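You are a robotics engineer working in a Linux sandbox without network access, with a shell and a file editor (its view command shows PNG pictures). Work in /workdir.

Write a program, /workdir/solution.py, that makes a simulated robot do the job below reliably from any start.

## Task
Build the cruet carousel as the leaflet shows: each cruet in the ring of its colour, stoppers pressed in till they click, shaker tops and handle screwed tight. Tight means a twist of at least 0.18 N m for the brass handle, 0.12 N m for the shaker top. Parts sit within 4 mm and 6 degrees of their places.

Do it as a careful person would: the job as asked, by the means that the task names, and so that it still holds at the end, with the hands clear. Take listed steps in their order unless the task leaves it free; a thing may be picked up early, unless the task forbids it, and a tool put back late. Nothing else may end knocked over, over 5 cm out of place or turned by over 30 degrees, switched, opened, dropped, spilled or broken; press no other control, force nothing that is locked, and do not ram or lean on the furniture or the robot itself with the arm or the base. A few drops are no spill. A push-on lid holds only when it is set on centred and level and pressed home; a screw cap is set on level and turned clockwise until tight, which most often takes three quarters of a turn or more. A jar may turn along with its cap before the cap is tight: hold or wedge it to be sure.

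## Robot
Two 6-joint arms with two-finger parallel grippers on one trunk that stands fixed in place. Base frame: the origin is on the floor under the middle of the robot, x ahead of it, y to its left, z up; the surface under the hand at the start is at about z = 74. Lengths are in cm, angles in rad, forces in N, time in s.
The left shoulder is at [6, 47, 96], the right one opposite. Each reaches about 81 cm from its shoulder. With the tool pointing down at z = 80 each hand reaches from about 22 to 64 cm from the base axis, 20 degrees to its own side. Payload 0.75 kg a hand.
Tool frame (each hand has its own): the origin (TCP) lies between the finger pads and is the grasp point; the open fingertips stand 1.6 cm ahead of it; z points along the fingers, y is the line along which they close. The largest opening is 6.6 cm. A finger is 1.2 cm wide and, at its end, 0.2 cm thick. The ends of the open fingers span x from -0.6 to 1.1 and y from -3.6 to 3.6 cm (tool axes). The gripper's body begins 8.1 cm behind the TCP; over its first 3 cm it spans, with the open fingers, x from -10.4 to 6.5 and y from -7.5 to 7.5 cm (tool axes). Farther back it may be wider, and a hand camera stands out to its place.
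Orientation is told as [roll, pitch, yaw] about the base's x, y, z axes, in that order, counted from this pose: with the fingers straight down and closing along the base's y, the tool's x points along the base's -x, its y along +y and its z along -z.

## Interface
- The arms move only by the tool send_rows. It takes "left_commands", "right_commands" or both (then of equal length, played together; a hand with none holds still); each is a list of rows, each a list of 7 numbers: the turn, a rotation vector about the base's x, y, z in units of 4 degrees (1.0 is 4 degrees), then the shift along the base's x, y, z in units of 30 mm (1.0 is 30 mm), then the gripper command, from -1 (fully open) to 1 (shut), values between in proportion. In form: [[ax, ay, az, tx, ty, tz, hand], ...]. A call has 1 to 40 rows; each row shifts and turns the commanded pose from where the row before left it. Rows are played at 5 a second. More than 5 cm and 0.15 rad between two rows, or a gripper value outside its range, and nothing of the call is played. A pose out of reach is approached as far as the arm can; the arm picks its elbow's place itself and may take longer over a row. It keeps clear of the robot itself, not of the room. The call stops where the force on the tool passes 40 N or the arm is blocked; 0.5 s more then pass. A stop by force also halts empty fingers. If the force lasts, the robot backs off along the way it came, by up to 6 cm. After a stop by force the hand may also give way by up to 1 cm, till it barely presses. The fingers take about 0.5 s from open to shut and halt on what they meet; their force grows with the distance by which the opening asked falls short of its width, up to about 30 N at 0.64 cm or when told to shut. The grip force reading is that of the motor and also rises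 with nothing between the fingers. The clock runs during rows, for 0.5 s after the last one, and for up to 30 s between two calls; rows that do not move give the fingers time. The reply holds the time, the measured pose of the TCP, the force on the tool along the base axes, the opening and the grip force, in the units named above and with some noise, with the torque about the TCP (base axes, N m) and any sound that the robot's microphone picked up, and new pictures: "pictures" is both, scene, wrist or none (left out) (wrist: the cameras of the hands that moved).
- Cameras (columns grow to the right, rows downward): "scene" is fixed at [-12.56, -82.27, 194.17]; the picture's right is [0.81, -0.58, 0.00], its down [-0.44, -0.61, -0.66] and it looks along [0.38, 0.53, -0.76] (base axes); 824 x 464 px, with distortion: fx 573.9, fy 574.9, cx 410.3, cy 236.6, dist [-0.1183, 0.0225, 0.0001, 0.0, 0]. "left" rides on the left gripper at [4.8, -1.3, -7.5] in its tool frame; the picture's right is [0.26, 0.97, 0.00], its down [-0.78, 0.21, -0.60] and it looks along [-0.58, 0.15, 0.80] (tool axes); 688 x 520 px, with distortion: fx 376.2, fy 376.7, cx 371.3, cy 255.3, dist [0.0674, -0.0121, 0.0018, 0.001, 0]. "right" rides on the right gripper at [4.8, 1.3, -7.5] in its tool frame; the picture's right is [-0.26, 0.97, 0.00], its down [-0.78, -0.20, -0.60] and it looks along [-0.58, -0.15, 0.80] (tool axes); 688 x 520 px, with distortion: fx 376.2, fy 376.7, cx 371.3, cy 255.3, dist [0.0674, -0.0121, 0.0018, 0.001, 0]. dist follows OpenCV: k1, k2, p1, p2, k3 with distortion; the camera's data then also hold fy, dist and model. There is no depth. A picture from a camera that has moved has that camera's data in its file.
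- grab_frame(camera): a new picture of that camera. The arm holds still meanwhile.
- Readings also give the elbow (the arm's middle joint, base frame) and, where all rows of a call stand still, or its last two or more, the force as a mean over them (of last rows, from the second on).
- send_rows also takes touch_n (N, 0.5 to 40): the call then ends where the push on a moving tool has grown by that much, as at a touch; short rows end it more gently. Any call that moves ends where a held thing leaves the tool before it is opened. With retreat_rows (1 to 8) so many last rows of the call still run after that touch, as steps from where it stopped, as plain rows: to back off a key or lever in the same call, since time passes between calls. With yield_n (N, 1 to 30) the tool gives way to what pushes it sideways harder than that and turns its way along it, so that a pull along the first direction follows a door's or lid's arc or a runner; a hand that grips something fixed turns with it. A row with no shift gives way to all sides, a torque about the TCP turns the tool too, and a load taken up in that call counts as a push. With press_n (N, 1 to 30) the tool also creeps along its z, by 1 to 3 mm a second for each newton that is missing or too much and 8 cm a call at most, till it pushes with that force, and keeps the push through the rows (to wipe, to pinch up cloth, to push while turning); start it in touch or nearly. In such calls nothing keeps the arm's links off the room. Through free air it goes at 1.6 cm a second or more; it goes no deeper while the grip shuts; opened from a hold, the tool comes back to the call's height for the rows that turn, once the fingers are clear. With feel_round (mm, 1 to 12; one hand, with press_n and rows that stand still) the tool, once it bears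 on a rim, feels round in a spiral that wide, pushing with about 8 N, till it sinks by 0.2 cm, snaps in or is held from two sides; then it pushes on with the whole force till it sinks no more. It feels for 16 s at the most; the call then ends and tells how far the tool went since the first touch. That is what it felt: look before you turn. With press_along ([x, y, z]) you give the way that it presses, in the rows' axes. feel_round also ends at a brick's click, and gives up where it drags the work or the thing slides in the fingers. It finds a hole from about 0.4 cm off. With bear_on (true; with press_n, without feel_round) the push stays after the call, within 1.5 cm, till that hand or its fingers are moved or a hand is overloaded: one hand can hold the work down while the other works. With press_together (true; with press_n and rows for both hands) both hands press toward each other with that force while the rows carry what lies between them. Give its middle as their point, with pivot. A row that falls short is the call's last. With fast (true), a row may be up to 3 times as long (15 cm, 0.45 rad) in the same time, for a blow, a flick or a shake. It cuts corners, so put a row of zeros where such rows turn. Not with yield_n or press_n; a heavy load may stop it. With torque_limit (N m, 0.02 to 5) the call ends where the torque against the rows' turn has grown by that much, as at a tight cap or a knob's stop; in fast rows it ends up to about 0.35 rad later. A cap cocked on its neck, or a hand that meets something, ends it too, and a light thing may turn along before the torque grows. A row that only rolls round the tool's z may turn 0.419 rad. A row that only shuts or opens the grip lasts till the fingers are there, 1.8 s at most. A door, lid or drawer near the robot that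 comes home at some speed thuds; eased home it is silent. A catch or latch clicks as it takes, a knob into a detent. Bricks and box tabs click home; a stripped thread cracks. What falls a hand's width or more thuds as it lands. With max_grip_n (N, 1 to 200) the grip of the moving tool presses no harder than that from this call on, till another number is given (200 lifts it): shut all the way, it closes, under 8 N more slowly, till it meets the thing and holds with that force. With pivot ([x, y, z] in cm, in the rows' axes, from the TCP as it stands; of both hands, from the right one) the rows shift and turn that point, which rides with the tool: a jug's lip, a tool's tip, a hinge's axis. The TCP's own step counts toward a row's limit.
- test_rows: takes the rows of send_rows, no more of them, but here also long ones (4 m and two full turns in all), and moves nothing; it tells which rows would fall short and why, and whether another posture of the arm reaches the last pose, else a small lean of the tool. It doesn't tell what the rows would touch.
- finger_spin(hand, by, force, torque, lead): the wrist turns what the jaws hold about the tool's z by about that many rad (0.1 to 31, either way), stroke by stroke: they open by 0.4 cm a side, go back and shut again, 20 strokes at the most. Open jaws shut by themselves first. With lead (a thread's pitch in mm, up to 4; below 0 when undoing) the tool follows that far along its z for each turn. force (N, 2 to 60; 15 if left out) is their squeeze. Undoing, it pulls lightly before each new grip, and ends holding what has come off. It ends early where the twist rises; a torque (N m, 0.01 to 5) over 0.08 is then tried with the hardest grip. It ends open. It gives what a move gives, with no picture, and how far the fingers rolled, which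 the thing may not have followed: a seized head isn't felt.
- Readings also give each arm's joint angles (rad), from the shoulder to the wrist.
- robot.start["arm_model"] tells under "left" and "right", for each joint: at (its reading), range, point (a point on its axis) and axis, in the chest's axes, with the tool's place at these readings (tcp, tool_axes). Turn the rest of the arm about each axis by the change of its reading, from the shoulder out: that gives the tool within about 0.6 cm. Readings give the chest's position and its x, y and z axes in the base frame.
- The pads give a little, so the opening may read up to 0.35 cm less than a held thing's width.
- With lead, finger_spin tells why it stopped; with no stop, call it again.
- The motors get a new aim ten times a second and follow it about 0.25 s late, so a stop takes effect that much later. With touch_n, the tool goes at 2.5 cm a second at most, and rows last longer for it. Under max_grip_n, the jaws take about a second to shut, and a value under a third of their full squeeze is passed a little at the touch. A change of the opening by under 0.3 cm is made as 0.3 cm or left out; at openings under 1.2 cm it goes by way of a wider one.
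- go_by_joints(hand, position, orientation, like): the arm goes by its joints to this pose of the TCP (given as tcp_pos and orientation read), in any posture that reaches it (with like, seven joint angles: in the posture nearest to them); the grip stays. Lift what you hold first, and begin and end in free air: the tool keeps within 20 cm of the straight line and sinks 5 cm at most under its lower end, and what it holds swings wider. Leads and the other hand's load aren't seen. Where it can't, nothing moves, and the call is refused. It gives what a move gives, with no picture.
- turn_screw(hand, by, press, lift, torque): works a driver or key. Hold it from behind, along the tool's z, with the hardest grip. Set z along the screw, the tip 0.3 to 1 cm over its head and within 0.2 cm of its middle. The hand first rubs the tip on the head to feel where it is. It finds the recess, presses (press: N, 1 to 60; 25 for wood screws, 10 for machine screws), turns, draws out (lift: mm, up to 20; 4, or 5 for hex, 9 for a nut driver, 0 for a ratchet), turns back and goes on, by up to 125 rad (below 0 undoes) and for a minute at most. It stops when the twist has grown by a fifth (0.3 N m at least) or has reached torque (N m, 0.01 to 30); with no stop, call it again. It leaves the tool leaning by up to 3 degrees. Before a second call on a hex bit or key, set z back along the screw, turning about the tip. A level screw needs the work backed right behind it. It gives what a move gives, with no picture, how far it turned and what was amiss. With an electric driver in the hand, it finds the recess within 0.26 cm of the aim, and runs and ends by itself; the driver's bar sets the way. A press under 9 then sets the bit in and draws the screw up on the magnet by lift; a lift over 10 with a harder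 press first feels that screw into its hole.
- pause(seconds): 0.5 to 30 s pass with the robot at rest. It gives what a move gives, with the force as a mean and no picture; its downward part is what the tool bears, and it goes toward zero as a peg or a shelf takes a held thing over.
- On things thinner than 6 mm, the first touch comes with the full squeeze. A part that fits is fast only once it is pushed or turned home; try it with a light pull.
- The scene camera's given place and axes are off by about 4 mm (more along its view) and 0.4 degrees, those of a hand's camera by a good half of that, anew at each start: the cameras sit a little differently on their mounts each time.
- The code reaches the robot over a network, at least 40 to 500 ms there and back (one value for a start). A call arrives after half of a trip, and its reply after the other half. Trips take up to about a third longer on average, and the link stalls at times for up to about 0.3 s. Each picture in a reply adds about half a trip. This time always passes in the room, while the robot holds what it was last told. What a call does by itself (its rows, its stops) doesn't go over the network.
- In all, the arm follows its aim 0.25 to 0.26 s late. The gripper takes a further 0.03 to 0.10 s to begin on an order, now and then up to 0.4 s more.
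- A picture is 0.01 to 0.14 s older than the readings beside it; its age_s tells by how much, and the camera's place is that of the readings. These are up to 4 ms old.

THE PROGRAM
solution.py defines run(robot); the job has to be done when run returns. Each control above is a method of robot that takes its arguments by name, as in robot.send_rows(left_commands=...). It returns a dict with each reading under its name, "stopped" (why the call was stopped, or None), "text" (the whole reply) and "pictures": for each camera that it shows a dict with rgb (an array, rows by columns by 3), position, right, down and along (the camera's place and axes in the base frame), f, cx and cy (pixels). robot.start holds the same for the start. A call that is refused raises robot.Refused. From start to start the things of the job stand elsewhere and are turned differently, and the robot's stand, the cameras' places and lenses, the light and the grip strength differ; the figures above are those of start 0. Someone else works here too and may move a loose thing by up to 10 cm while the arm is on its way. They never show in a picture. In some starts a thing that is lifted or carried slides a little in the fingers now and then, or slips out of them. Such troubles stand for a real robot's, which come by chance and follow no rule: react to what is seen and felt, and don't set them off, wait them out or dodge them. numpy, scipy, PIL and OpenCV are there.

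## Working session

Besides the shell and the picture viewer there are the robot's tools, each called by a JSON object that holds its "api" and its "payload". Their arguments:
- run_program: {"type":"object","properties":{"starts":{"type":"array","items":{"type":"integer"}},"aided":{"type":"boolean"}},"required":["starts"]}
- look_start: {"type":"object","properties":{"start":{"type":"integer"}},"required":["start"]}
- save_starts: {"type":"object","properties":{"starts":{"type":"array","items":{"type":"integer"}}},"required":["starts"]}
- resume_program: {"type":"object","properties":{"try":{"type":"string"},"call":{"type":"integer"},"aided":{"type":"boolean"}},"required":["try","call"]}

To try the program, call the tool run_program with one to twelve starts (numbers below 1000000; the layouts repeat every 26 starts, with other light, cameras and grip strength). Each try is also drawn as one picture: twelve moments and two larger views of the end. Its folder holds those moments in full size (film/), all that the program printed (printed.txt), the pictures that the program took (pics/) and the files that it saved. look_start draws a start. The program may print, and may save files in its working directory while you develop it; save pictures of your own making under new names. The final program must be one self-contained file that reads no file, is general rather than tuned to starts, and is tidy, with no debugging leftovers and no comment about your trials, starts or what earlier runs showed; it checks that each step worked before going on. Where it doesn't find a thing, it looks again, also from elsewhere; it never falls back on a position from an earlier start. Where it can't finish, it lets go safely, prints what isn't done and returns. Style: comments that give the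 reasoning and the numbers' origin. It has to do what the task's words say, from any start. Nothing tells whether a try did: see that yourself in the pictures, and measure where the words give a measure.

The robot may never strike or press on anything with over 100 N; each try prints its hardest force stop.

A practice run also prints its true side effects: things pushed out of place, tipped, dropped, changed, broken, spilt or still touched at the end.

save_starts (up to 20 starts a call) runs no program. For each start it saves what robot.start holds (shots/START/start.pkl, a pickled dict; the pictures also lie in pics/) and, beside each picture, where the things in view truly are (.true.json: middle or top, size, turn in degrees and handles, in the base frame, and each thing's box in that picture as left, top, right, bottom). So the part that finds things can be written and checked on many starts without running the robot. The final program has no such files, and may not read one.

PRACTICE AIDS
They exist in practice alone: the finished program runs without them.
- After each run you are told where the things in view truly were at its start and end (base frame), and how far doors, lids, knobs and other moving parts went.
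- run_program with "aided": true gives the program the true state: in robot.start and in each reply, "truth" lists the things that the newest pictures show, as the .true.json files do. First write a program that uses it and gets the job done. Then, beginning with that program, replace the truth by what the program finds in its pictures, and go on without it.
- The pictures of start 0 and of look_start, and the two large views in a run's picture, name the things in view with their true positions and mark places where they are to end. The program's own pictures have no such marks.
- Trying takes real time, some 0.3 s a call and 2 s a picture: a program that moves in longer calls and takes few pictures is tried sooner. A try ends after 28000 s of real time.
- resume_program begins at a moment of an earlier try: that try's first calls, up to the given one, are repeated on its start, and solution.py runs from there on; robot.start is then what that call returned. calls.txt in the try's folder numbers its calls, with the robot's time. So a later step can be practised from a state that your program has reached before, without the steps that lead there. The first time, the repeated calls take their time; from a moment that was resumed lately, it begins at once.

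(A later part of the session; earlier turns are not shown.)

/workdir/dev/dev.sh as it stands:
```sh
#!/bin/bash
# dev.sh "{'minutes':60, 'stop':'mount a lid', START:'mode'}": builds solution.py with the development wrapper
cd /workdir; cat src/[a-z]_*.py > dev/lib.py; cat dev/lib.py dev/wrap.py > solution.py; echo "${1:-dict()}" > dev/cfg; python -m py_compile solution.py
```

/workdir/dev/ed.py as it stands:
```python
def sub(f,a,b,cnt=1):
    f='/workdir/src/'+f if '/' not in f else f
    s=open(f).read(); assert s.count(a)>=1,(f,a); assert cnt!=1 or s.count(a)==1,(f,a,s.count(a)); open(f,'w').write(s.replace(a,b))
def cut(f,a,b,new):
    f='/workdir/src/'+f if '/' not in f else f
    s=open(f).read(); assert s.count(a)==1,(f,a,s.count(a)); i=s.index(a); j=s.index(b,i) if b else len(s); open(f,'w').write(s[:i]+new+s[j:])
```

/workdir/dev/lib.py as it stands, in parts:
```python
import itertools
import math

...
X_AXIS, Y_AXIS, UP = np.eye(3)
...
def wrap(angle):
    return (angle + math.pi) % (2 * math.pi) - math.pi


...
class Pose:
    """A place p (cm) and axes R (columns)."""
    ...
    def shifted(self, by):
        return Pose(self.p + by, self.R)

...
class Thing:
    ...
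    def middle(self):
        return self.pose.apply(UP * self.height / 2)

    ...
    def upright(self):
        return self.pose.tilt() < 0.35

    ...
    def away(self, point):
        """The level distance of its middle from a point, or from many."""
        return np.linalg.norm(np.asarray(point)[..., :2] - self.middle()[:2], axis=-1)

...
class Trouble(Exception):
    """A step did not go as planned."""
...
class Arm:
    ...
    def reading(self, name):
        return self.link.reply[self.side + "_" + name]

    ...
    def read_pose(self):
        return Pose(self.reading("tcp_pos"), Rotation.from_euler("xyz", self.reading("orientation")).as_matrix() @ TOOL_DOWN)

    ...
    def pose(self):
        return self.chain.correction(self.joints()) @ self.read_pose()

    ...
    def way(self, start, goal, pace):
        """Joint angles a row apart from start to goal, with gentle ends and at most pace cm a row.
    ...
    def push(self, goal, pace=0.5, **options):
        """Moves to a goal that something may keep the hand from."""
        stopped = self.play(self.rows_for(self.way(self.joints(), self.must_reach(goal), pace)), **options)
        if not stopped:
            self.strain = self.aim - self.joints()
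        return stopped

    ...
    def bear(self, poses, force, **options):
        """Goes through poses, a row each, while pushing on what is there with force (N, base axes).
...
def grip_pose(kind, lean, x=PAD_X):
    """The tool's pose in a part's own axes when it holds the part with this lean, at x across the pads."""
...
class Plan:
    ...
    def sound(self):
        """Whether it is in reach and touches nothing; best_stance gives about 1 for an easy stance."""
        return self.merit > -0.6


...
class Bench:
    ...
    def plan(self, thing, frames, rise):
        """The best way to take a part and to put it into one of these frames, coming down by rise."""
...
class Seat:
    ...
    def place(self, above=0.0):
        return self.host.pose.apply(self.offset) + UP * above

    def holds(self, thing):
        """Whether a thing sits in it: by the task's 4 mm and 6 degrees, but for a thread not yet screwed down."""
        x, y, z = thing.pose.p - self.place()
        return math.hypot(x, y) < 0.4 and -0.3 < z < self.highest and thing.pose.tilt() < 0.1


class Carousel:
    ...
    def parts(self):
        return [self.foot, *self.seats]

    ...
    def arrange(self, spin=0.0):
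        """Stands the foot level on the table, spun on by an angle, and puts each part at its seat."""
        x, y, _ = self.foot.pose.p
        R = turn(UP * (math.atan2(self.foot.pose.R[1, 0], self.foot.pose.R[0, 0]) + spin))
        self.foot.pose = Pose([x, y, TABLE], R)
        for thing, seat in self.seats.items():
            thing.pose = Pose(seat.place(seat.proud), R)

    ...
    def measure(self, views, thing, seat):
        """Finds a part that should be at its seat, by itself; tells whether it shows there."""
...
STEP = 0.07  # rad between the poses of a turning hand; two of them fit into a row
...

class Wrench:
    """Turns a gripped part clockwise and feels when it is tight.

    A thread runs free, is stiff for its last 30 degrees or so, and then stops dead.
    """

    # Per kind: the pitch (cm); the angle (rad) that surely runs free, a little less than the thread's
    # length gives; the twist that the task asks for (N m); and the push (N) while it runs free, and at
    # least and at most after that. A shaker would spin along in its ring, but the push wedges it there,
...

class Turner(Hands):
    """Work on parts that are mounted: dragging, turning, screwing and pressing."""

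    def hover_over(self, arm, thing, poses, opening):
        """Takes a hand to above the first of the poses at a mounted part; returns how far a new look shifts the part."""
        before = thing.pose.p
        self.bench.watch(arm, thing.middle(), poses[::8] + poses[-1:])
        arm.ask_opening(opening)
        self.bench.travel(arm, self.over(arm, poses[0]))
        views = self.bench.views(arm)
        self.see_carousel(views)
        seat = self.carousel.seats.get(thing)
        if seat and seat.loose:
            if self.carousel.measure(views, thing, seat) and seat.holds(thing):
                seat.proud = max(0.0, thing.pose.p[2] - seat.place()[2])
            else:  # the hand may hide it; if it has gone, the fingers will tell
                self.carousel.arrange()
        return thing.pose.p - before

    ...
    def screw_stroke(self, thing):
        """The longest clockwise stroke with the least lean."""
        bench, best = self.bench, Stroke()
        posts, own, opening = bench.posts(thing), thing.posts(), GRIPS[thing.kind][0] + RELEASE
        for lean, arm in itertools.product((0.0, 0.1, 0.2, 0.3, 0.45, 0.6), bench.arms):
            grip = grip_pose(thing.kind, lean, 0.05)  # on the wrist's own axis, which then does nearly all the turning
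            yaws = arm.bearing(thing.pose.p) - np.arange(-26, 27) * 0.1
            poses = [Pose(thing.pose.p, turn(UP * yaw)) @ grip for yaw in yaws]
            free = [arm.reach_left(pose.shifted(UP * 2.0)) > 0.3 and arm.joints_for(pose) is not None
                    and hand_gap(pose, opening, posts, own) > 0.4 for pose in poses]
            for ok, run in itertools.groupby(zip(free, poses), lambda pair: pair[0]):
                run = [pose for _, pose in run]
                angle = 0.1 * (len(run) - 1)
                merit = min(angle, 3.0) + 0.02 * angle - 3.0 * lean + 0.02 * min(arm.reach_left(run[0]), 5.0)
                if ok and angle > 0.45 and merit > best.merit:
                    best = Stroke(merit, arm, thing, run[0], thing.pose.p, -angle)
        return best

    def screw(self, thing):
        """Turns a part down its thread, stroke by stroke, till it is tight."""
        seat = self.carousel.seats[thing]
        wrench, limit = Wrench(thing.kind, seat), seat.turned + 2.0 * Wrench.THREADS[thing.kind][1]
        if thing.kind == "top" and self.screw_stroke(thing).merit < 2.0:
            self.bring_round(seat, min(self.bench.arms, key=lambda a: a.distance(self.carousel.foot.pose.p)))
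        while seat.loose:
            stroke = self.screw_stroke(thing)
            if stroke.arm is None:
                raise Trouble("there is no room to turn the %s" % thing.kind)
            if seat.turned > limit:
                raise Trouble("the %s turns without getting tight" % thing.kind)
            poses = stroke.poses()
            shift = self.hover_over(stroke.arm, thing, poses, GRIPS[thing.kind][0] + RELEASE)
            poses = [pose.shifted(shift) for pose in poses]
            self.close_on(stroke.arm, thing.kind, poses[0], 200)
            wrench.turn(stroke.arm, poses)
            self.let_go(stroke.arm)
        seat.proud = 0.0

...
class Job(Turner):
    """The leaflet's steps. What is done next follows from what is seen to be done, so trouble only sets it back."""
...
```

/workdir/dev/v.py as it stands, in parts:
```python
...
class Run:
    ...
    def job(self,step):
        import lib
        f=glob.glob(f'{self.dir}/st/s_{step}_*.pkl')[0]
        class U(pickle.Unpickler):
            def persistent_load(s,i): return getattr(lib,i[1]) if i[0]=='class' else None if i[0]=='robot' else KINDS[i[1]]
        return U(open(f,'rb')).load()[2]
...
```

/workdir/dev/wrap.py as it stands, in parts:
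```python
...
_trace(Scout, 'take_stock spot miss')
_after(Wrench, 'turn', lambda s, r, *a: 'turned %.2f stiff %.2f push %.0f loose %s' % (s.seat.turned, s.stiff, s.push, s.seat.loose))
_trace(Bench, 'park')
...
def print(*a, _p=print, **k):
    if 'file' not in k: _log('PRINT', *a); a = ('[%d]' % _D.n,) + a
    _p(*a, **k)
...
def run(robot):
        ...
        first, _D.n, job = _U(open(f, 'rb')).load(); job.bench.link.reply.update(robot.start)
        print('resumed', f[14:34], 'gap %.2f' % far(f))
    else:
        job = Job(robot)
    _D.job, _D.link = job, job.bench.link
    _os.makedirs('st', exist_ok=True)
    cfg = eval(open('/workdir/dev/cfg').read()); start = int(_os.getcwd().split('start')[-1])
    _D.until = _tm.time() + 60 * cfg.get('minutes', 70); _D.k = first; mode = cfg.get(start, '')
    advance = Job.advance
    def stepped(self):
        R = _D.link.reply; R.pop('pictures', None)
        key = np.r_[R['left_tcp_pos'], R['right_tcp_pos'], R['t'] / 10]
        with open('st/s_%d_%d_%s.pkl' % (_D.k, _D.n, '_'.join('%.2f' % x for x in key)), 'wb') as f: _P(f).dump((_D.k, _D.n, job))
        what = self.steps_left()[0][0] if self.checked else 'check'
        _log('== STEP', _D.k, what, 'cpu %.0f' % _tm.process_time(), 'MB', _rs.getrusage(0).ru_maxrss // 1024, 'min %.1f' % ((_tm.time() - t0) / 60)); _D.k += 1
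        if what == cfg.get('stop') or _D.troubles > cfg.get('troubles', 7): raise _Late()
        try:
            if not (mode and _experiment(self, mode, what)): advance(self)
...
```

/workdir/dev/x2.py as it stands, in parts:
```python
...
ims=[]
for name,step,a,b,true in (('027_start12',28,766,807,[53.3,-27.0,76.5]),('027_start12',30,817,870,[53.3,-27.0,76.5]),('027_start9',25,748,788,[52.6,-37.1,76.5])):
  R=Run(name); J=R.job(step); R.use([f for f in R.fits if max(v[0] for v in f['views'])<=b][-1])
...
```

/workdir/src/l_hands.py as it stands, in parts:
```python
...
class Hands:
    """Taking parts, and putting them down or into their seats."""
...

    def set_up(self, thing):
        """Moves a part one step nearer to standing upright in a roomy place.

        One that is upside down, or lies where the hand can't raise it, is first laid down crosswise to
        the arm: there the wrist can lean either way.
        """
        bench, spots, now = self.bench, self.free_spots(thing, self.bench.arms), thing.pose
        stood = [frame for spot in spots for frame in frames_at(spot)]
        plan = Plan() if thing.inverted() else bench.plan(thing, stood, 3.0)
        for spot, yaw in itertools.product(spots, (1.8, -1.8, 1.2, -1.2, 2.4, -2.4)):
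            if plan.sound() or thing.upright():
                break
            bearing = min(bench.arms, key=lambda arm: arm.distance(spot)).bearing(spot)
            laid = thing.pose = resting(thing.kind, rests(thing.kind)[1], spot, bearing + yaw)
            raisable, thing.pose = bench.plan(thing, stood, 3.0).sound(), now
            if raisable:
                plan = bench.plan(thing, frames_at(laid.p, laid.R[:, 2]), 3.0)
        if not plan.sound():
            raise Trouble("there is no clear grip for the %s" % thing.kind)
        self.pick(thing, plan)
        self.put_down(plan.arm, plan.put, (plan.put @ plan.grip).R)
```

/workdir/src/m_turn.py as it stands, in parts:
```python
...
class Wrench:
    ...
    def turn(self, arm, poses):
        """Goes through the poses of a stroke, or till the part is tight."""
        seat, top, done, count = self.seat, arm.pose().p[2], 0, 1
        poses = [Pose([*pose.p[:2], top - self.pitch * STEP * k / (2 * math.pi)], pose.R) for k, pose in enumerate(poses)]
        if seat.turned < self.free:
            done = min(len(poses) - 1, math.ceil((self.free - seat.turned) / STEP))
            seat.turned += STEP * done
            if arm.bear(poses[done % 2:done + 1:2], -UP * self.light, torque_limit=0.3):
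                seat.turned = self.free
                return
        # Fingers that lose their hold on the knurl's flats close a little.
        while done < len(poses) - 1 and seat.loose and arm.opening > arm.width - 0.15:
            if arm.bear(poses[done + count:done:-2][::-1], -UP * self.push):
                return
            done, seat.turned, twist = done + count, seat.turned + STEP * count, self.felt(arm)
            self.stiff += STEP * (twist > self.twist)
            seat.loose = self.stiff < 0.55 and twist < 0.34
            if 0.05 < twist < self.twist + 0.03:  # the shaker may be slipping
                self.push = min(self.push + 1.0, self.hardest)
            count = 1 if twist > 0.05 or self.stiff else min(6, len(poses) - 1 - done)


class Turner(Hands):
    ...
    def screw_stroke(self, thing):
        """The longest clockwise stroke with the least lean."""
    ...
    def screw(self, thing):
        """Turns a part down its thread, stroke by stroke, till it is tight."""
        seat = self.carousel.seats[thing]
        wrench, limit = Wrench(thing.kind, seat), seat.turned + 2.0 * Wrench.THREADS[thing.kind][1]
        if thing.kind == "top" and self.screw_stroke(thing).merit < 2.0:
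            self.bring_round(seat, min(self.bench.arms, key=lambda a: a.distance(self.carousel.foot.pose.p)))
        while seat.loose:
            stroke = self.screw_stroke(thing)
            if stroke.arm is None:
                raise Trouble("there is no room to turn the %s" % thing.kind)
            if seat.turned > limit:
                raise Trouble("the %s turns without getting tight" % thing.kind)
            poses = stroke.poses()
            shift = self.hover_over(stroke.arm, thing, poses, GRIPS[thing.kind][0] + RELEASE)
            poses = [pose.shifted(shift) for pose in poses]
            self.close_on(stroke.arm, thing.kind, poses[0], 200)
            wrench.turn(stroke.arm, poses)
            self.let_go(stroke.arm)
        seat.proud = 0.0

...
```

```bash
cd /workdir/dev; cat > /tmp/e2.py <<'E'
from ed import *
cut('m_turn.py','class Wrench:','class Turner(Hands):','''# A thread runs free, is stiff for its last 30 degrees or so, and then stops dead.
#   pitch: cm a turn.
#   free: the angle (rad) that surely runs free, a little less than the thread's length gives.
#   twist: what the task asks for (N m).
#   pushes: N, while it runs free and after that. A shaker would spin along in its ring, but a push
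#     wedges it there, by some 0.013 N m for each newton.
#   higher: the pads creep down under a push. They start this much higher (cm), since fingertips
#     that reach the shaker's shoulder would turn the shaker, not its top.
#   stride, stiff: the steps between two readings of the twist, and the angle to be turned at the twist
#     asked for. The handle stops dead; a shaker creeps along, so its top needs more.
Thread = collections.namedtuple("Thread", "pitch free twist pushes higher stride stiff")
THREADS = {"handle": Thread(0.14, 26.0, 0.18, (2.0, 2.0), 0.0, 1, 0.55),
           "top": Thread(0.35, 8.4, 0.12, (6.0, 16.0), 0.4, 3, 1.0)}


class Wrench:
    """Turns a gripped part clockwise and feels when it is tight."""

    FRICTION = 0.06  # what the wrist reads while a thread runs free (N m), give or take 0.04

    def __init__(self, thread, seat):
        self.thread, self.seat = thread, seat
        self.free = thread.free
        self.stiff = 0.0  # the angle turned at more than the twist asked for

    def felt(self, arm):
        """The twist about the upright, from the last joint alone: the others' friction is far larger."""
        axis = arm.read_pose().R[:, 2]
        return float(np.dot(arm.reading("ft_torque"), axis) / axis[2]) - self.FRICTION

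    def descent(self, steps):
        return self.thread.pitch * STEP * steps / (2 * math.pi)

    def note(self, steps):
        self.seat.turned += STEP * steps
        self.seat.proud = max(0.0, self.seat.proud - self.descent(steps))

    def turn(self, arm, poses):
        """One stroke through these poses. Tightening gets a stroke of its own, for the sake of a fresh grip."""
        # Some 5 mm of creep leave the fingertips 2 mm, their own error, above the shoulder.
        floor, height = poses[0].p[2] - self.seat.proud - 0.48, arm.pose().p[2]
        poses = [Pose([*pose.p[:2], height - self.descent(k)], pose.R) for k, pose in enumerate(poses)]
        if self.seat.turned < self.free:
            self.run_down(arm, poses)
        else:
            self.tighten(arm, poses, floor)

    def run_down(self, arm, poses):
        steps = min(len(poses) - 1, math.ceil((self.free - self.seat.turned) / STEP))
        if arm.bear(poses[steps % 2:steps + 1:2], -UP * self.thread.pushes[0], torque_limit=0.4):
            steps = int(np.argmin([np.linalg.norm(pose.R - arm.pose().R) for pose in poses]))
            self.free = 0.0  # the rest has to go by feel
        self.note(steps)

    def tighten(self, arm, poses, floor):
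        """Turns on by feel, till the part is tight, the poses are used up or the grip has given way."""
        thread, done, steps = self.thread, 0, 1
        # Fingers that lose their hold on the knurl's flats close a little.
        while steps and self.seat.loose and arm.opening > arm.width - 0.15:
            if arm.bear(poses[done + steps:done:-2][::-1], -UP * thread.pushes[1]):
                return
            self.note(steps)
            if arm.pose().p[2] < floor:
                return
            done, twist = done + steps, self.felt(arm)
            self.stiff += STEP * min(steps, thread.stride) * (twist > thread.twist)
            self.seat.loose = self.stiff < thread.stiff and twist < 0.34  # more than that is the dead stop
            steps = min(thread.stride if twist > 0.05 or self.stiff else 6, len(poses) - 1 - done)


''')
sub('a_kin.py','import itertools\n','import collections\nimport itertools\n')
cut('m_turn.py','''            if self.carousel.measure(views, thing, seat) and seat.holds(thing):
                seat.proud''','''        return thing.pose.p - before''','''            if not (self.carousel.measure(views, thing, seat) and seat.holds(thing)):
                self.carousel.arrange()  # the hand may hide it; if it has gone, the fingers will tell
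            thing.pose.p[2] = seat.place(seat.proud)[2]  # the turns made tell this better than the pictures
''')
sub('m_turn.py','''            grip = grip_pose(thing.kind, lean, 0.05)  # on the wrist's own axis, which then does nearly all the turning
''','''            # It is gripped on the wrist's own axis, which then does nearly all the turning.
            grip = grip_pose(thing.kind, lean, 0.05).shifted(UP * THREADS[thing.kind].higher)
''')
sub('m_turn.py','''        wrench, limit = Wrench(thing.kind, seat), seat.turned + 2.0 * Wrench.THREADS[thing.kind][1]
''','''        wrench = Wrench(THREADS[thing.kind], seat)
        limit = seat.turned + 2.0 * wrench.free
''')
sub('/workdir/dev/wrap.py',"""'turned %.2f stiff %.2f push %.0f loose %s' % (s.seat.turned, s.stiff, s.push, s.seat.loose)""","""'turned %.2f stiff %.2f loose %s' % (s.seat.turned, s.stiff, s.seat.loose)""")
sub('/workdir/dev/wrap.py',"""    advance = Job.advance
""","""    if mode.startswith('push'): THREADS['top'] = THREADS['top']._replace(pushes=tuple(map(float, mode.split()[1:])))
    advance = Job.advance
""")
sub('l_hands.py','''        if not plan.sound():
            raise Trouble("there is no clear grip for the %s" % thing.kind)
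        self.pick(thing, plan)
''','''        if not plan.sound():
            others = [t for t in bench.things if t.upright() and t is not thing and t not in self.carousel.parts()]
            others = [t for t in others if t.away(thing.middle()) < t.radius + 10.0]  # as far as the hand's body reaches
            if not (others and make_room):
                raise Trouble("there is no clear grip for the %s" % thing.kind)
            return self.set_up(max(others, key=lambda t: t.height - t.away(thing.middle())), False)
        self.pick(thing, plan)
''')
sub('l_hands.py','''    def set_up(self, thing):''','''    def set_up(self, thing, make_room=True):''')
sub('l_hands.py','''        the arm: there the wrist can lean either way.
''','''        the arm: there the wrist can lean either way. If it is hemmed in, a neighbour is moved instead.
''')
E
PYTHONPATH=.:$PYTHONPATH python /tmp/e2.py; ./dev.sh; cat > x3.py <<'E'
from v import *
import lib
R=Run('027_start9'); J=R.job(27)
for t in J.bench.things: print(t.kind,np.round(t.middle(),1),np.round(t.pose.R[:,2],2),t in J.carousel.seats)
def pick(s,t,p): print('PICK',t.kind,p.merit,p.arm.side,np.round(p.put.p,1),np.round(p.put.R[:,2],2)); 
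def put(s,arm,frame,R): pass
Hands.pick=pick; Hands.put_down=put
v=[t for t in J.bench.things if t.kind=='vinegar'][0]
t0=time.process_time(); J.set_up(v); print(time.process_time()-t0)
E
python x3.py
```

```text
foot [47.2 -5.  78.6] [0. 0. 1.] False
platter [47.2 -5.  79.2] [0. 0. 1.] True
chilli [ 48.5 -11.7  81. ] [0. 0. 1.] True
salt [53.9 -5.8 81.6] [0. 0. 1.] True
pepper [50.   1.2 81.6] [0. 0. 1.] True
soy [42.1 -0.4 82.4] [0. 0. 1.] True
handle [47.2 -5.  84.8] [0. 0. 1.] True
top [ 44.7 -35.1  75.3] [0. 0. 1.] False
top [ 52.7 -40.3  75.3] [0. 0. 1.] False
collar [47.2 -5.  81.3] [0. 0. 1.] True
stopper [ 50.  -27.3  75.8] [0. 0. 1.] False
stopper [ 45.2 -29.7  75.8] [0. 0. 1.] False
vinegar [ 52.2 -37.2  76.5] [ 0.95 -0.3  -0.  ] False
PICK top 0.981429531298669 right [ 59.  -44.6  74.5] [0. 0. 1.]
3.114111199
```

```bash
cd /workdir/runs; for d in 02[567]_*; do echo -n "$d "; grep -h "\.shut" $d/log.txt | awk '$5>2.2{print $7}' | sort -n | awk '{a[NR]=$1} END{print a[1],a[int(NR/2)+1],a[NR]}'; done
```

```text
025_start0 29.7 29.9 30.5
025_start1 32.3 33.0 33.6
025_start19 32.3 33.1 33.4
025_start24 32.5 33.0 33.6
025_start3 32.5 32.9 33.5
025_start9 32.5 32.9 33.3
026_start0 29.5 30.2 30.3
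026_start1 32.8 33.3 33.5
026_start10 27.8 28.2 28.3
026_start18 32.5 33.1 33.3
026_start19 32.8 33.1 33.2
026_start20 31.5 31.9 32.4
026_start24 32.8 32.9 32.9
026_start4 32.7 33.1 33.3
026_start5 32.7 33.1 33.3
026_start9 33.1 33.1 33.1
027_start11 32.4 33.1 34.0
027_start12 32.5 33.0 33.6
027_start19 32.5 33.0 33.6
027_start2 32.6 33.0 33.6
027_start20 31.5 31.9 32.6
027_start3 32.5 33.0 33.9
027_start6 30.3 30.9 31.5
027_start7 32.1 33.0 33.7
027_start8 30.2 30.2 30.2
027_start9 32.6 33.0 33.7
```

```bash
cd /workdir/dev; cat > /tmp/e3.py <<'E'
from ed import *
sub('m_turn.py','''        self.free = thread.free
''','''        self.free, (self.light, self.push) = thread.free, thread.pushes
''')
sub('m_turn.py','-UP * self.thread.pushes[0]','-UP * self.light')
sub('m_turn.py','-UP * thread.pushes[1]','-UP * self.push')
sub('m_turn.py','''            if arm.pose().p[2] < floor:
                return
''','''            if arm.pose().p[2] < floor:
                self.push *= 0.93  # this hand's grip may be a weak one
                return
''')
cut('m_turn.py','''        while seat.loose:
            stroke = self.screw_stroke(thing)''','''            poses = stroke.poses()''','''        for count in itertools.count():
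            if not seat.loose:
                break
            if seat.turned > limit or count > 24:
                raise Trouble("the %s does not get tight" % thing.kind)
            stroke = self.screw_stroke(thing)
            if stroke.arm is None:
                raise Trouble("there is no room to turn the %s" % thing.kind)
''')
sub('m_turn.py','''        for count in itertools.count():
            if not seat.loose:
                break
            if seat.turned > limit or count > 24:
''','''        while seat.loose:
            strokes += 1
            if seat.turned > limit or strokes > 25:
''')
sub('m_turn.py','''        limit = seat.turned + 2.0 * wrench.free
''','''        limit, strokes = seat.turned + 2.0 * wrench.free, 0
''')
E
PYTHONPATH=.:$PYTHONPATH python /tmp/e3.py; ./dev.sh; nproc; for g in "026.19 027.9" "027.7 027.12" "027.3 026.10" "026.5 026.18" "026.1 026.4"; do (python mock.py $g > "/tmp/mock_${g// /_}.txt" 2>&1 &) ; done; sleep 200; cat /tmp/mock_*.txt
```

```text
2
026.19 cpu 29 calls 640 rows 4068 pics 179 drag[41.92 -0.5 ] cagR0.15 balL0.00 balL0.00 balL0.15 balL0.15 (spin -2.6/-2.6) balL0.00 balL0.00 plaL0.30 colL0.15 hanL0.45 [2.2] [2.2] [2.2] [2.2] [2.2] [2.2] [2.6] [2.6] [2.6] [2.6] [2.6] [2.6] [2.4] [2.4] [2.4] salR0.00 chiR0.15 (spin -2.0/-2.0) pepR0.00 soyR0.45 (spin -2.5/-2.5) vinR0.30 lidR0.00 stoR0.00 press stoR0.15 press (spin -2.5/-2.5) topR0.00 [5.2] [5.2] [5.2] [5.2] topR0.00 [5.2] [5.2] [5.2] [5.2] 
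   !The carousel is built.
027.9 cpu 31 calls 699 rows 4460 pics 191 drag[47.76 -4.5 ] cagR0.30 balL0.30 balL0.30 balL0.45 (spin 2.0/2.0) balL0.30 balL0.30 (spin 2.1/2.1) balL0.30 plaL0.60 colL0.45 hanL0.60 [2.2] [2.2] [2.2] [2.2] [2.2] [2.2] [2.2] [2.2] [2.2] [2.2] [2.2] [2.2] [2.2] [2.2] [2.2] [2.2] salR0.00 chiR0.15 (spin -2.1/-2.1) NOWATCH pepR0.00 vinR0.60 soyR0.60 (spin 2.5/2.5) lidR0.00 stoR0.15 press (spin 2.4/2.5) stoR0.00 press topR0.15 [2.6] [2.6] [2.6] [2.6] [2.6] [2.6] (spin 2.5/2.6) topR0.00 [5.2] [5.2] [5.2] [5.2] 
   !The carousel is built.
026.1 cpu 34 calls 592 rows 4087 pics 165 drag[33.  -0.5] cagR0.00 balL0.00 balL0.00 balL0.00 balL0.00 balL0.00 (spin 2.9/2.9) balL0.00 plaL0.00 colL0.00 hanL0.00 [5.2] [5.2] [5.2] [5.2] [5.2] [5.2] [5.2] [5.2] salR0.00 chiR0.00 pepR0.00 vinR0.00 (spin -2.8/-2.8) soyR0.00 (spin -2.5/-2.5) lidR0.00 stoR0.00 press stoR0.15 press topR0.00 [5.2] [5.2] [5.2] [5.2] (spin -2.5/-2.5) topR0.00 [5.2] [5.2] [5.2] [5.2] 
   !The carousel is built.
026.4 cpu 34 calls 606 rows 4068 pics 169 drag[41.26 -4.  ] cagR0.15 balL0.00 balL0.15 balL0.15 balL0.30 (spin 2.4/2.4) balL0.00 balL0.15 plaL0.45 colL0.45 hanL0.30 [5.2] [5.2] [5.2] [5.2] [5.2] [5.2] [5.2] [5.2] salR0.00 chiR0.00 pepR0.00 vinR0.45 (spin -3.0/-3.0) soyR0.30 (spin -2.5/-2.5) lidR0.00 stoR0.00 press (spin 2.5/2.5) stoR0.00 press topR0.00 [5.2] [5.2] [5.2] [5.2] (spin 2.5/2.5) topR0.00 [5.2] [5.2] [5.2] [5.2] 
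   !The carousel is built.
026.5 cpu 28 calls 642 rows 4203 pics 181 drag[42.36 -0.5 ] cagR0.30 balL0.00 balL0.00 balL0.00 (spin -2.0/-2.0) balL0.00 balL0.00 (spin -2.1/-2.1) balL0.00 plaL0.15 colL0.15 hanL0.30 [2.4] [2.4] [2.4] [2.4] [2.4] [2.4] [2.4] [2.4] [2.4] [2.4] [2.4] [2.4] [2.4] [2.4] chiR0.00 salR0.00 (spin -1.7/-1.7) pepR0.00 soyR0.30 (spin -2.5/-2.5) vinR0.45 lidR0.15 stoR0.45 press stoR0.60 press (spin -2.5/-2.5) topR0.00 [5.2] [5.2] [5.2] [5.2] topR0.15 [5.2] [5.2] [5.2] [5.2] 
   !The carousel is built.
026.18 cpu 32 calls 588 rows 3784 pics 159 drag[33.16  5.  ] cagR0.15 balL0.00 balL0.00 balL0.00 balL0.00 balL0.00 balL0.00 plaL0.00 colL0.15 hanL0.00 [5.2] [5.2] [5.2] [5.2] [5.2] [5.2] [5.2] [5.2] salR0.00 pepR0.15 chiR0.30 (spin 2.5/2.5) vinR0.15 soyR0.30 lidR0.00 stoR0.00 press (setup stopper) (setup stopper) stoR0.15 press (spin -2.5/-2.5) NOWATCH topR0.00 [5.2] [5.2] [5.2] [5.2] topR0.00 [5.2] [5.2] [5.2] [5.2] 
   !The carousel is built.
027.3 cpu 28 calls 614 rows 4131 pics 171 drag[42.76  4.5 ] cagR0.45 balL0.00 balL0.00 balL0.00 balL0.00 balL0.00 (spin 3.1/3.1) balL0.00 plaL0.15 colL0.00 hanL0.30 [5.2] [5.2] [5.2] [5.2] [5.2] [5.2] [5.2] [5.2] salR0.30 chiR0.45 (spin -1.7/-1.7) pepR0.15 soyR0.75 (spin -2.5/-2.5) vinR0.60 lidR0.30 stoR0.00 press (setup stopper) stoR0.30 press (spin -2.5/-2.5) topR0.00 [5.2] [5.2] [5.2] [5.2] (spin -1.3/-1.3) topR0.00 [5.2] [5.2] [5.2] [5.2] 
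   !The carousel is built.
026.10 cpu 32 calls 609 rows 4005 pics 165 drag[38.6  4.5] cagR0.30 balL0.00 balL0.00 balL0.00 balL0.00 balL0.00 balL0.00 plaL0.00 colL0.00 hanL0.00 [5.2] [5.2] [5.2] [5.2] [5.2] [5.2] [5.2] [5.2] salR0.15 pepR0.15 chiR0.30 (spin 2.2/2.4) vinR0.30 soyR0.60 lidR0.15 stoR0.00 press (setup stopper) (setup stopper) stoR0.30 press (spin -2.3/-2.3) topR0.00 [5.2] [5.2] [5.2] [5.2] topR0.15 [2.4] (spin 3.1/3.1) [5.2] [5.2] [5.2] 
   !The carousel is built.
027.7 cpu 31 calls 595 rows 3982 pics 169 drag[38.8 -0.5] cagR0.15 balL0.00 balL0.00 balL0.00 balL0.15 (spin -2.3/-2.3) balL0.00 balL0.00 plaL0.15 colL0.15 hanL0.15 [5.2] [5.2] [5.2] [5.2] [5.2] [5.2] [5.2] [5.2] salR0.00 pepR0.00 chiR0.15 vinR0.45 (spin -2.7/-2.7) soyR0.30 (spin -2.5/-2.5) lidR0.00 stoR0.00 press (spin 2.5/2.5) stoR0.00 press topR0.00 [5.2] [5.2] [5.2] [5.2] (spin 2.5/2.5) topR0.00 [5.2] [5.2] [5.2] [5.2] 
   !The carousel is built.
027.12 cpu 30 calls 580 rows 3890 pics 161 drag[38.36 -4.5 ] cagR0.00 balL0.15 balL0.00 balL0.15 (spin 2.0/2.0) balL0.00 balL0.00 (spin 2.1/2.1) balL0.00 plaL0.30 colL0.15 hanL0.30 [5.2] [5.2] [5.2] [5.2] [5.2] [5.2] [5.2] [5.2] salR0.00 chiR0.00 pepR0.00 vinR0.15 (spin -2.9/-2.9) soyR0.00 lidR0.15 stoR0.00 press stoR0.00 press topR0.00 [5.2] [5.2] [5.2] [5.2] topR0.15 [5.2] [5.2] [5.2] [5.2] 
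   !The carousel is built.
```

```bash
cd /workdir; dev/dev.sh "{'minutes':88, 'troubles':7, 14:'push 6 13', 16:'push 4 13', 21:'push 6 19', 23:'push 4 19', 25:'push 4 16'}"
```

```text
(no output)
```

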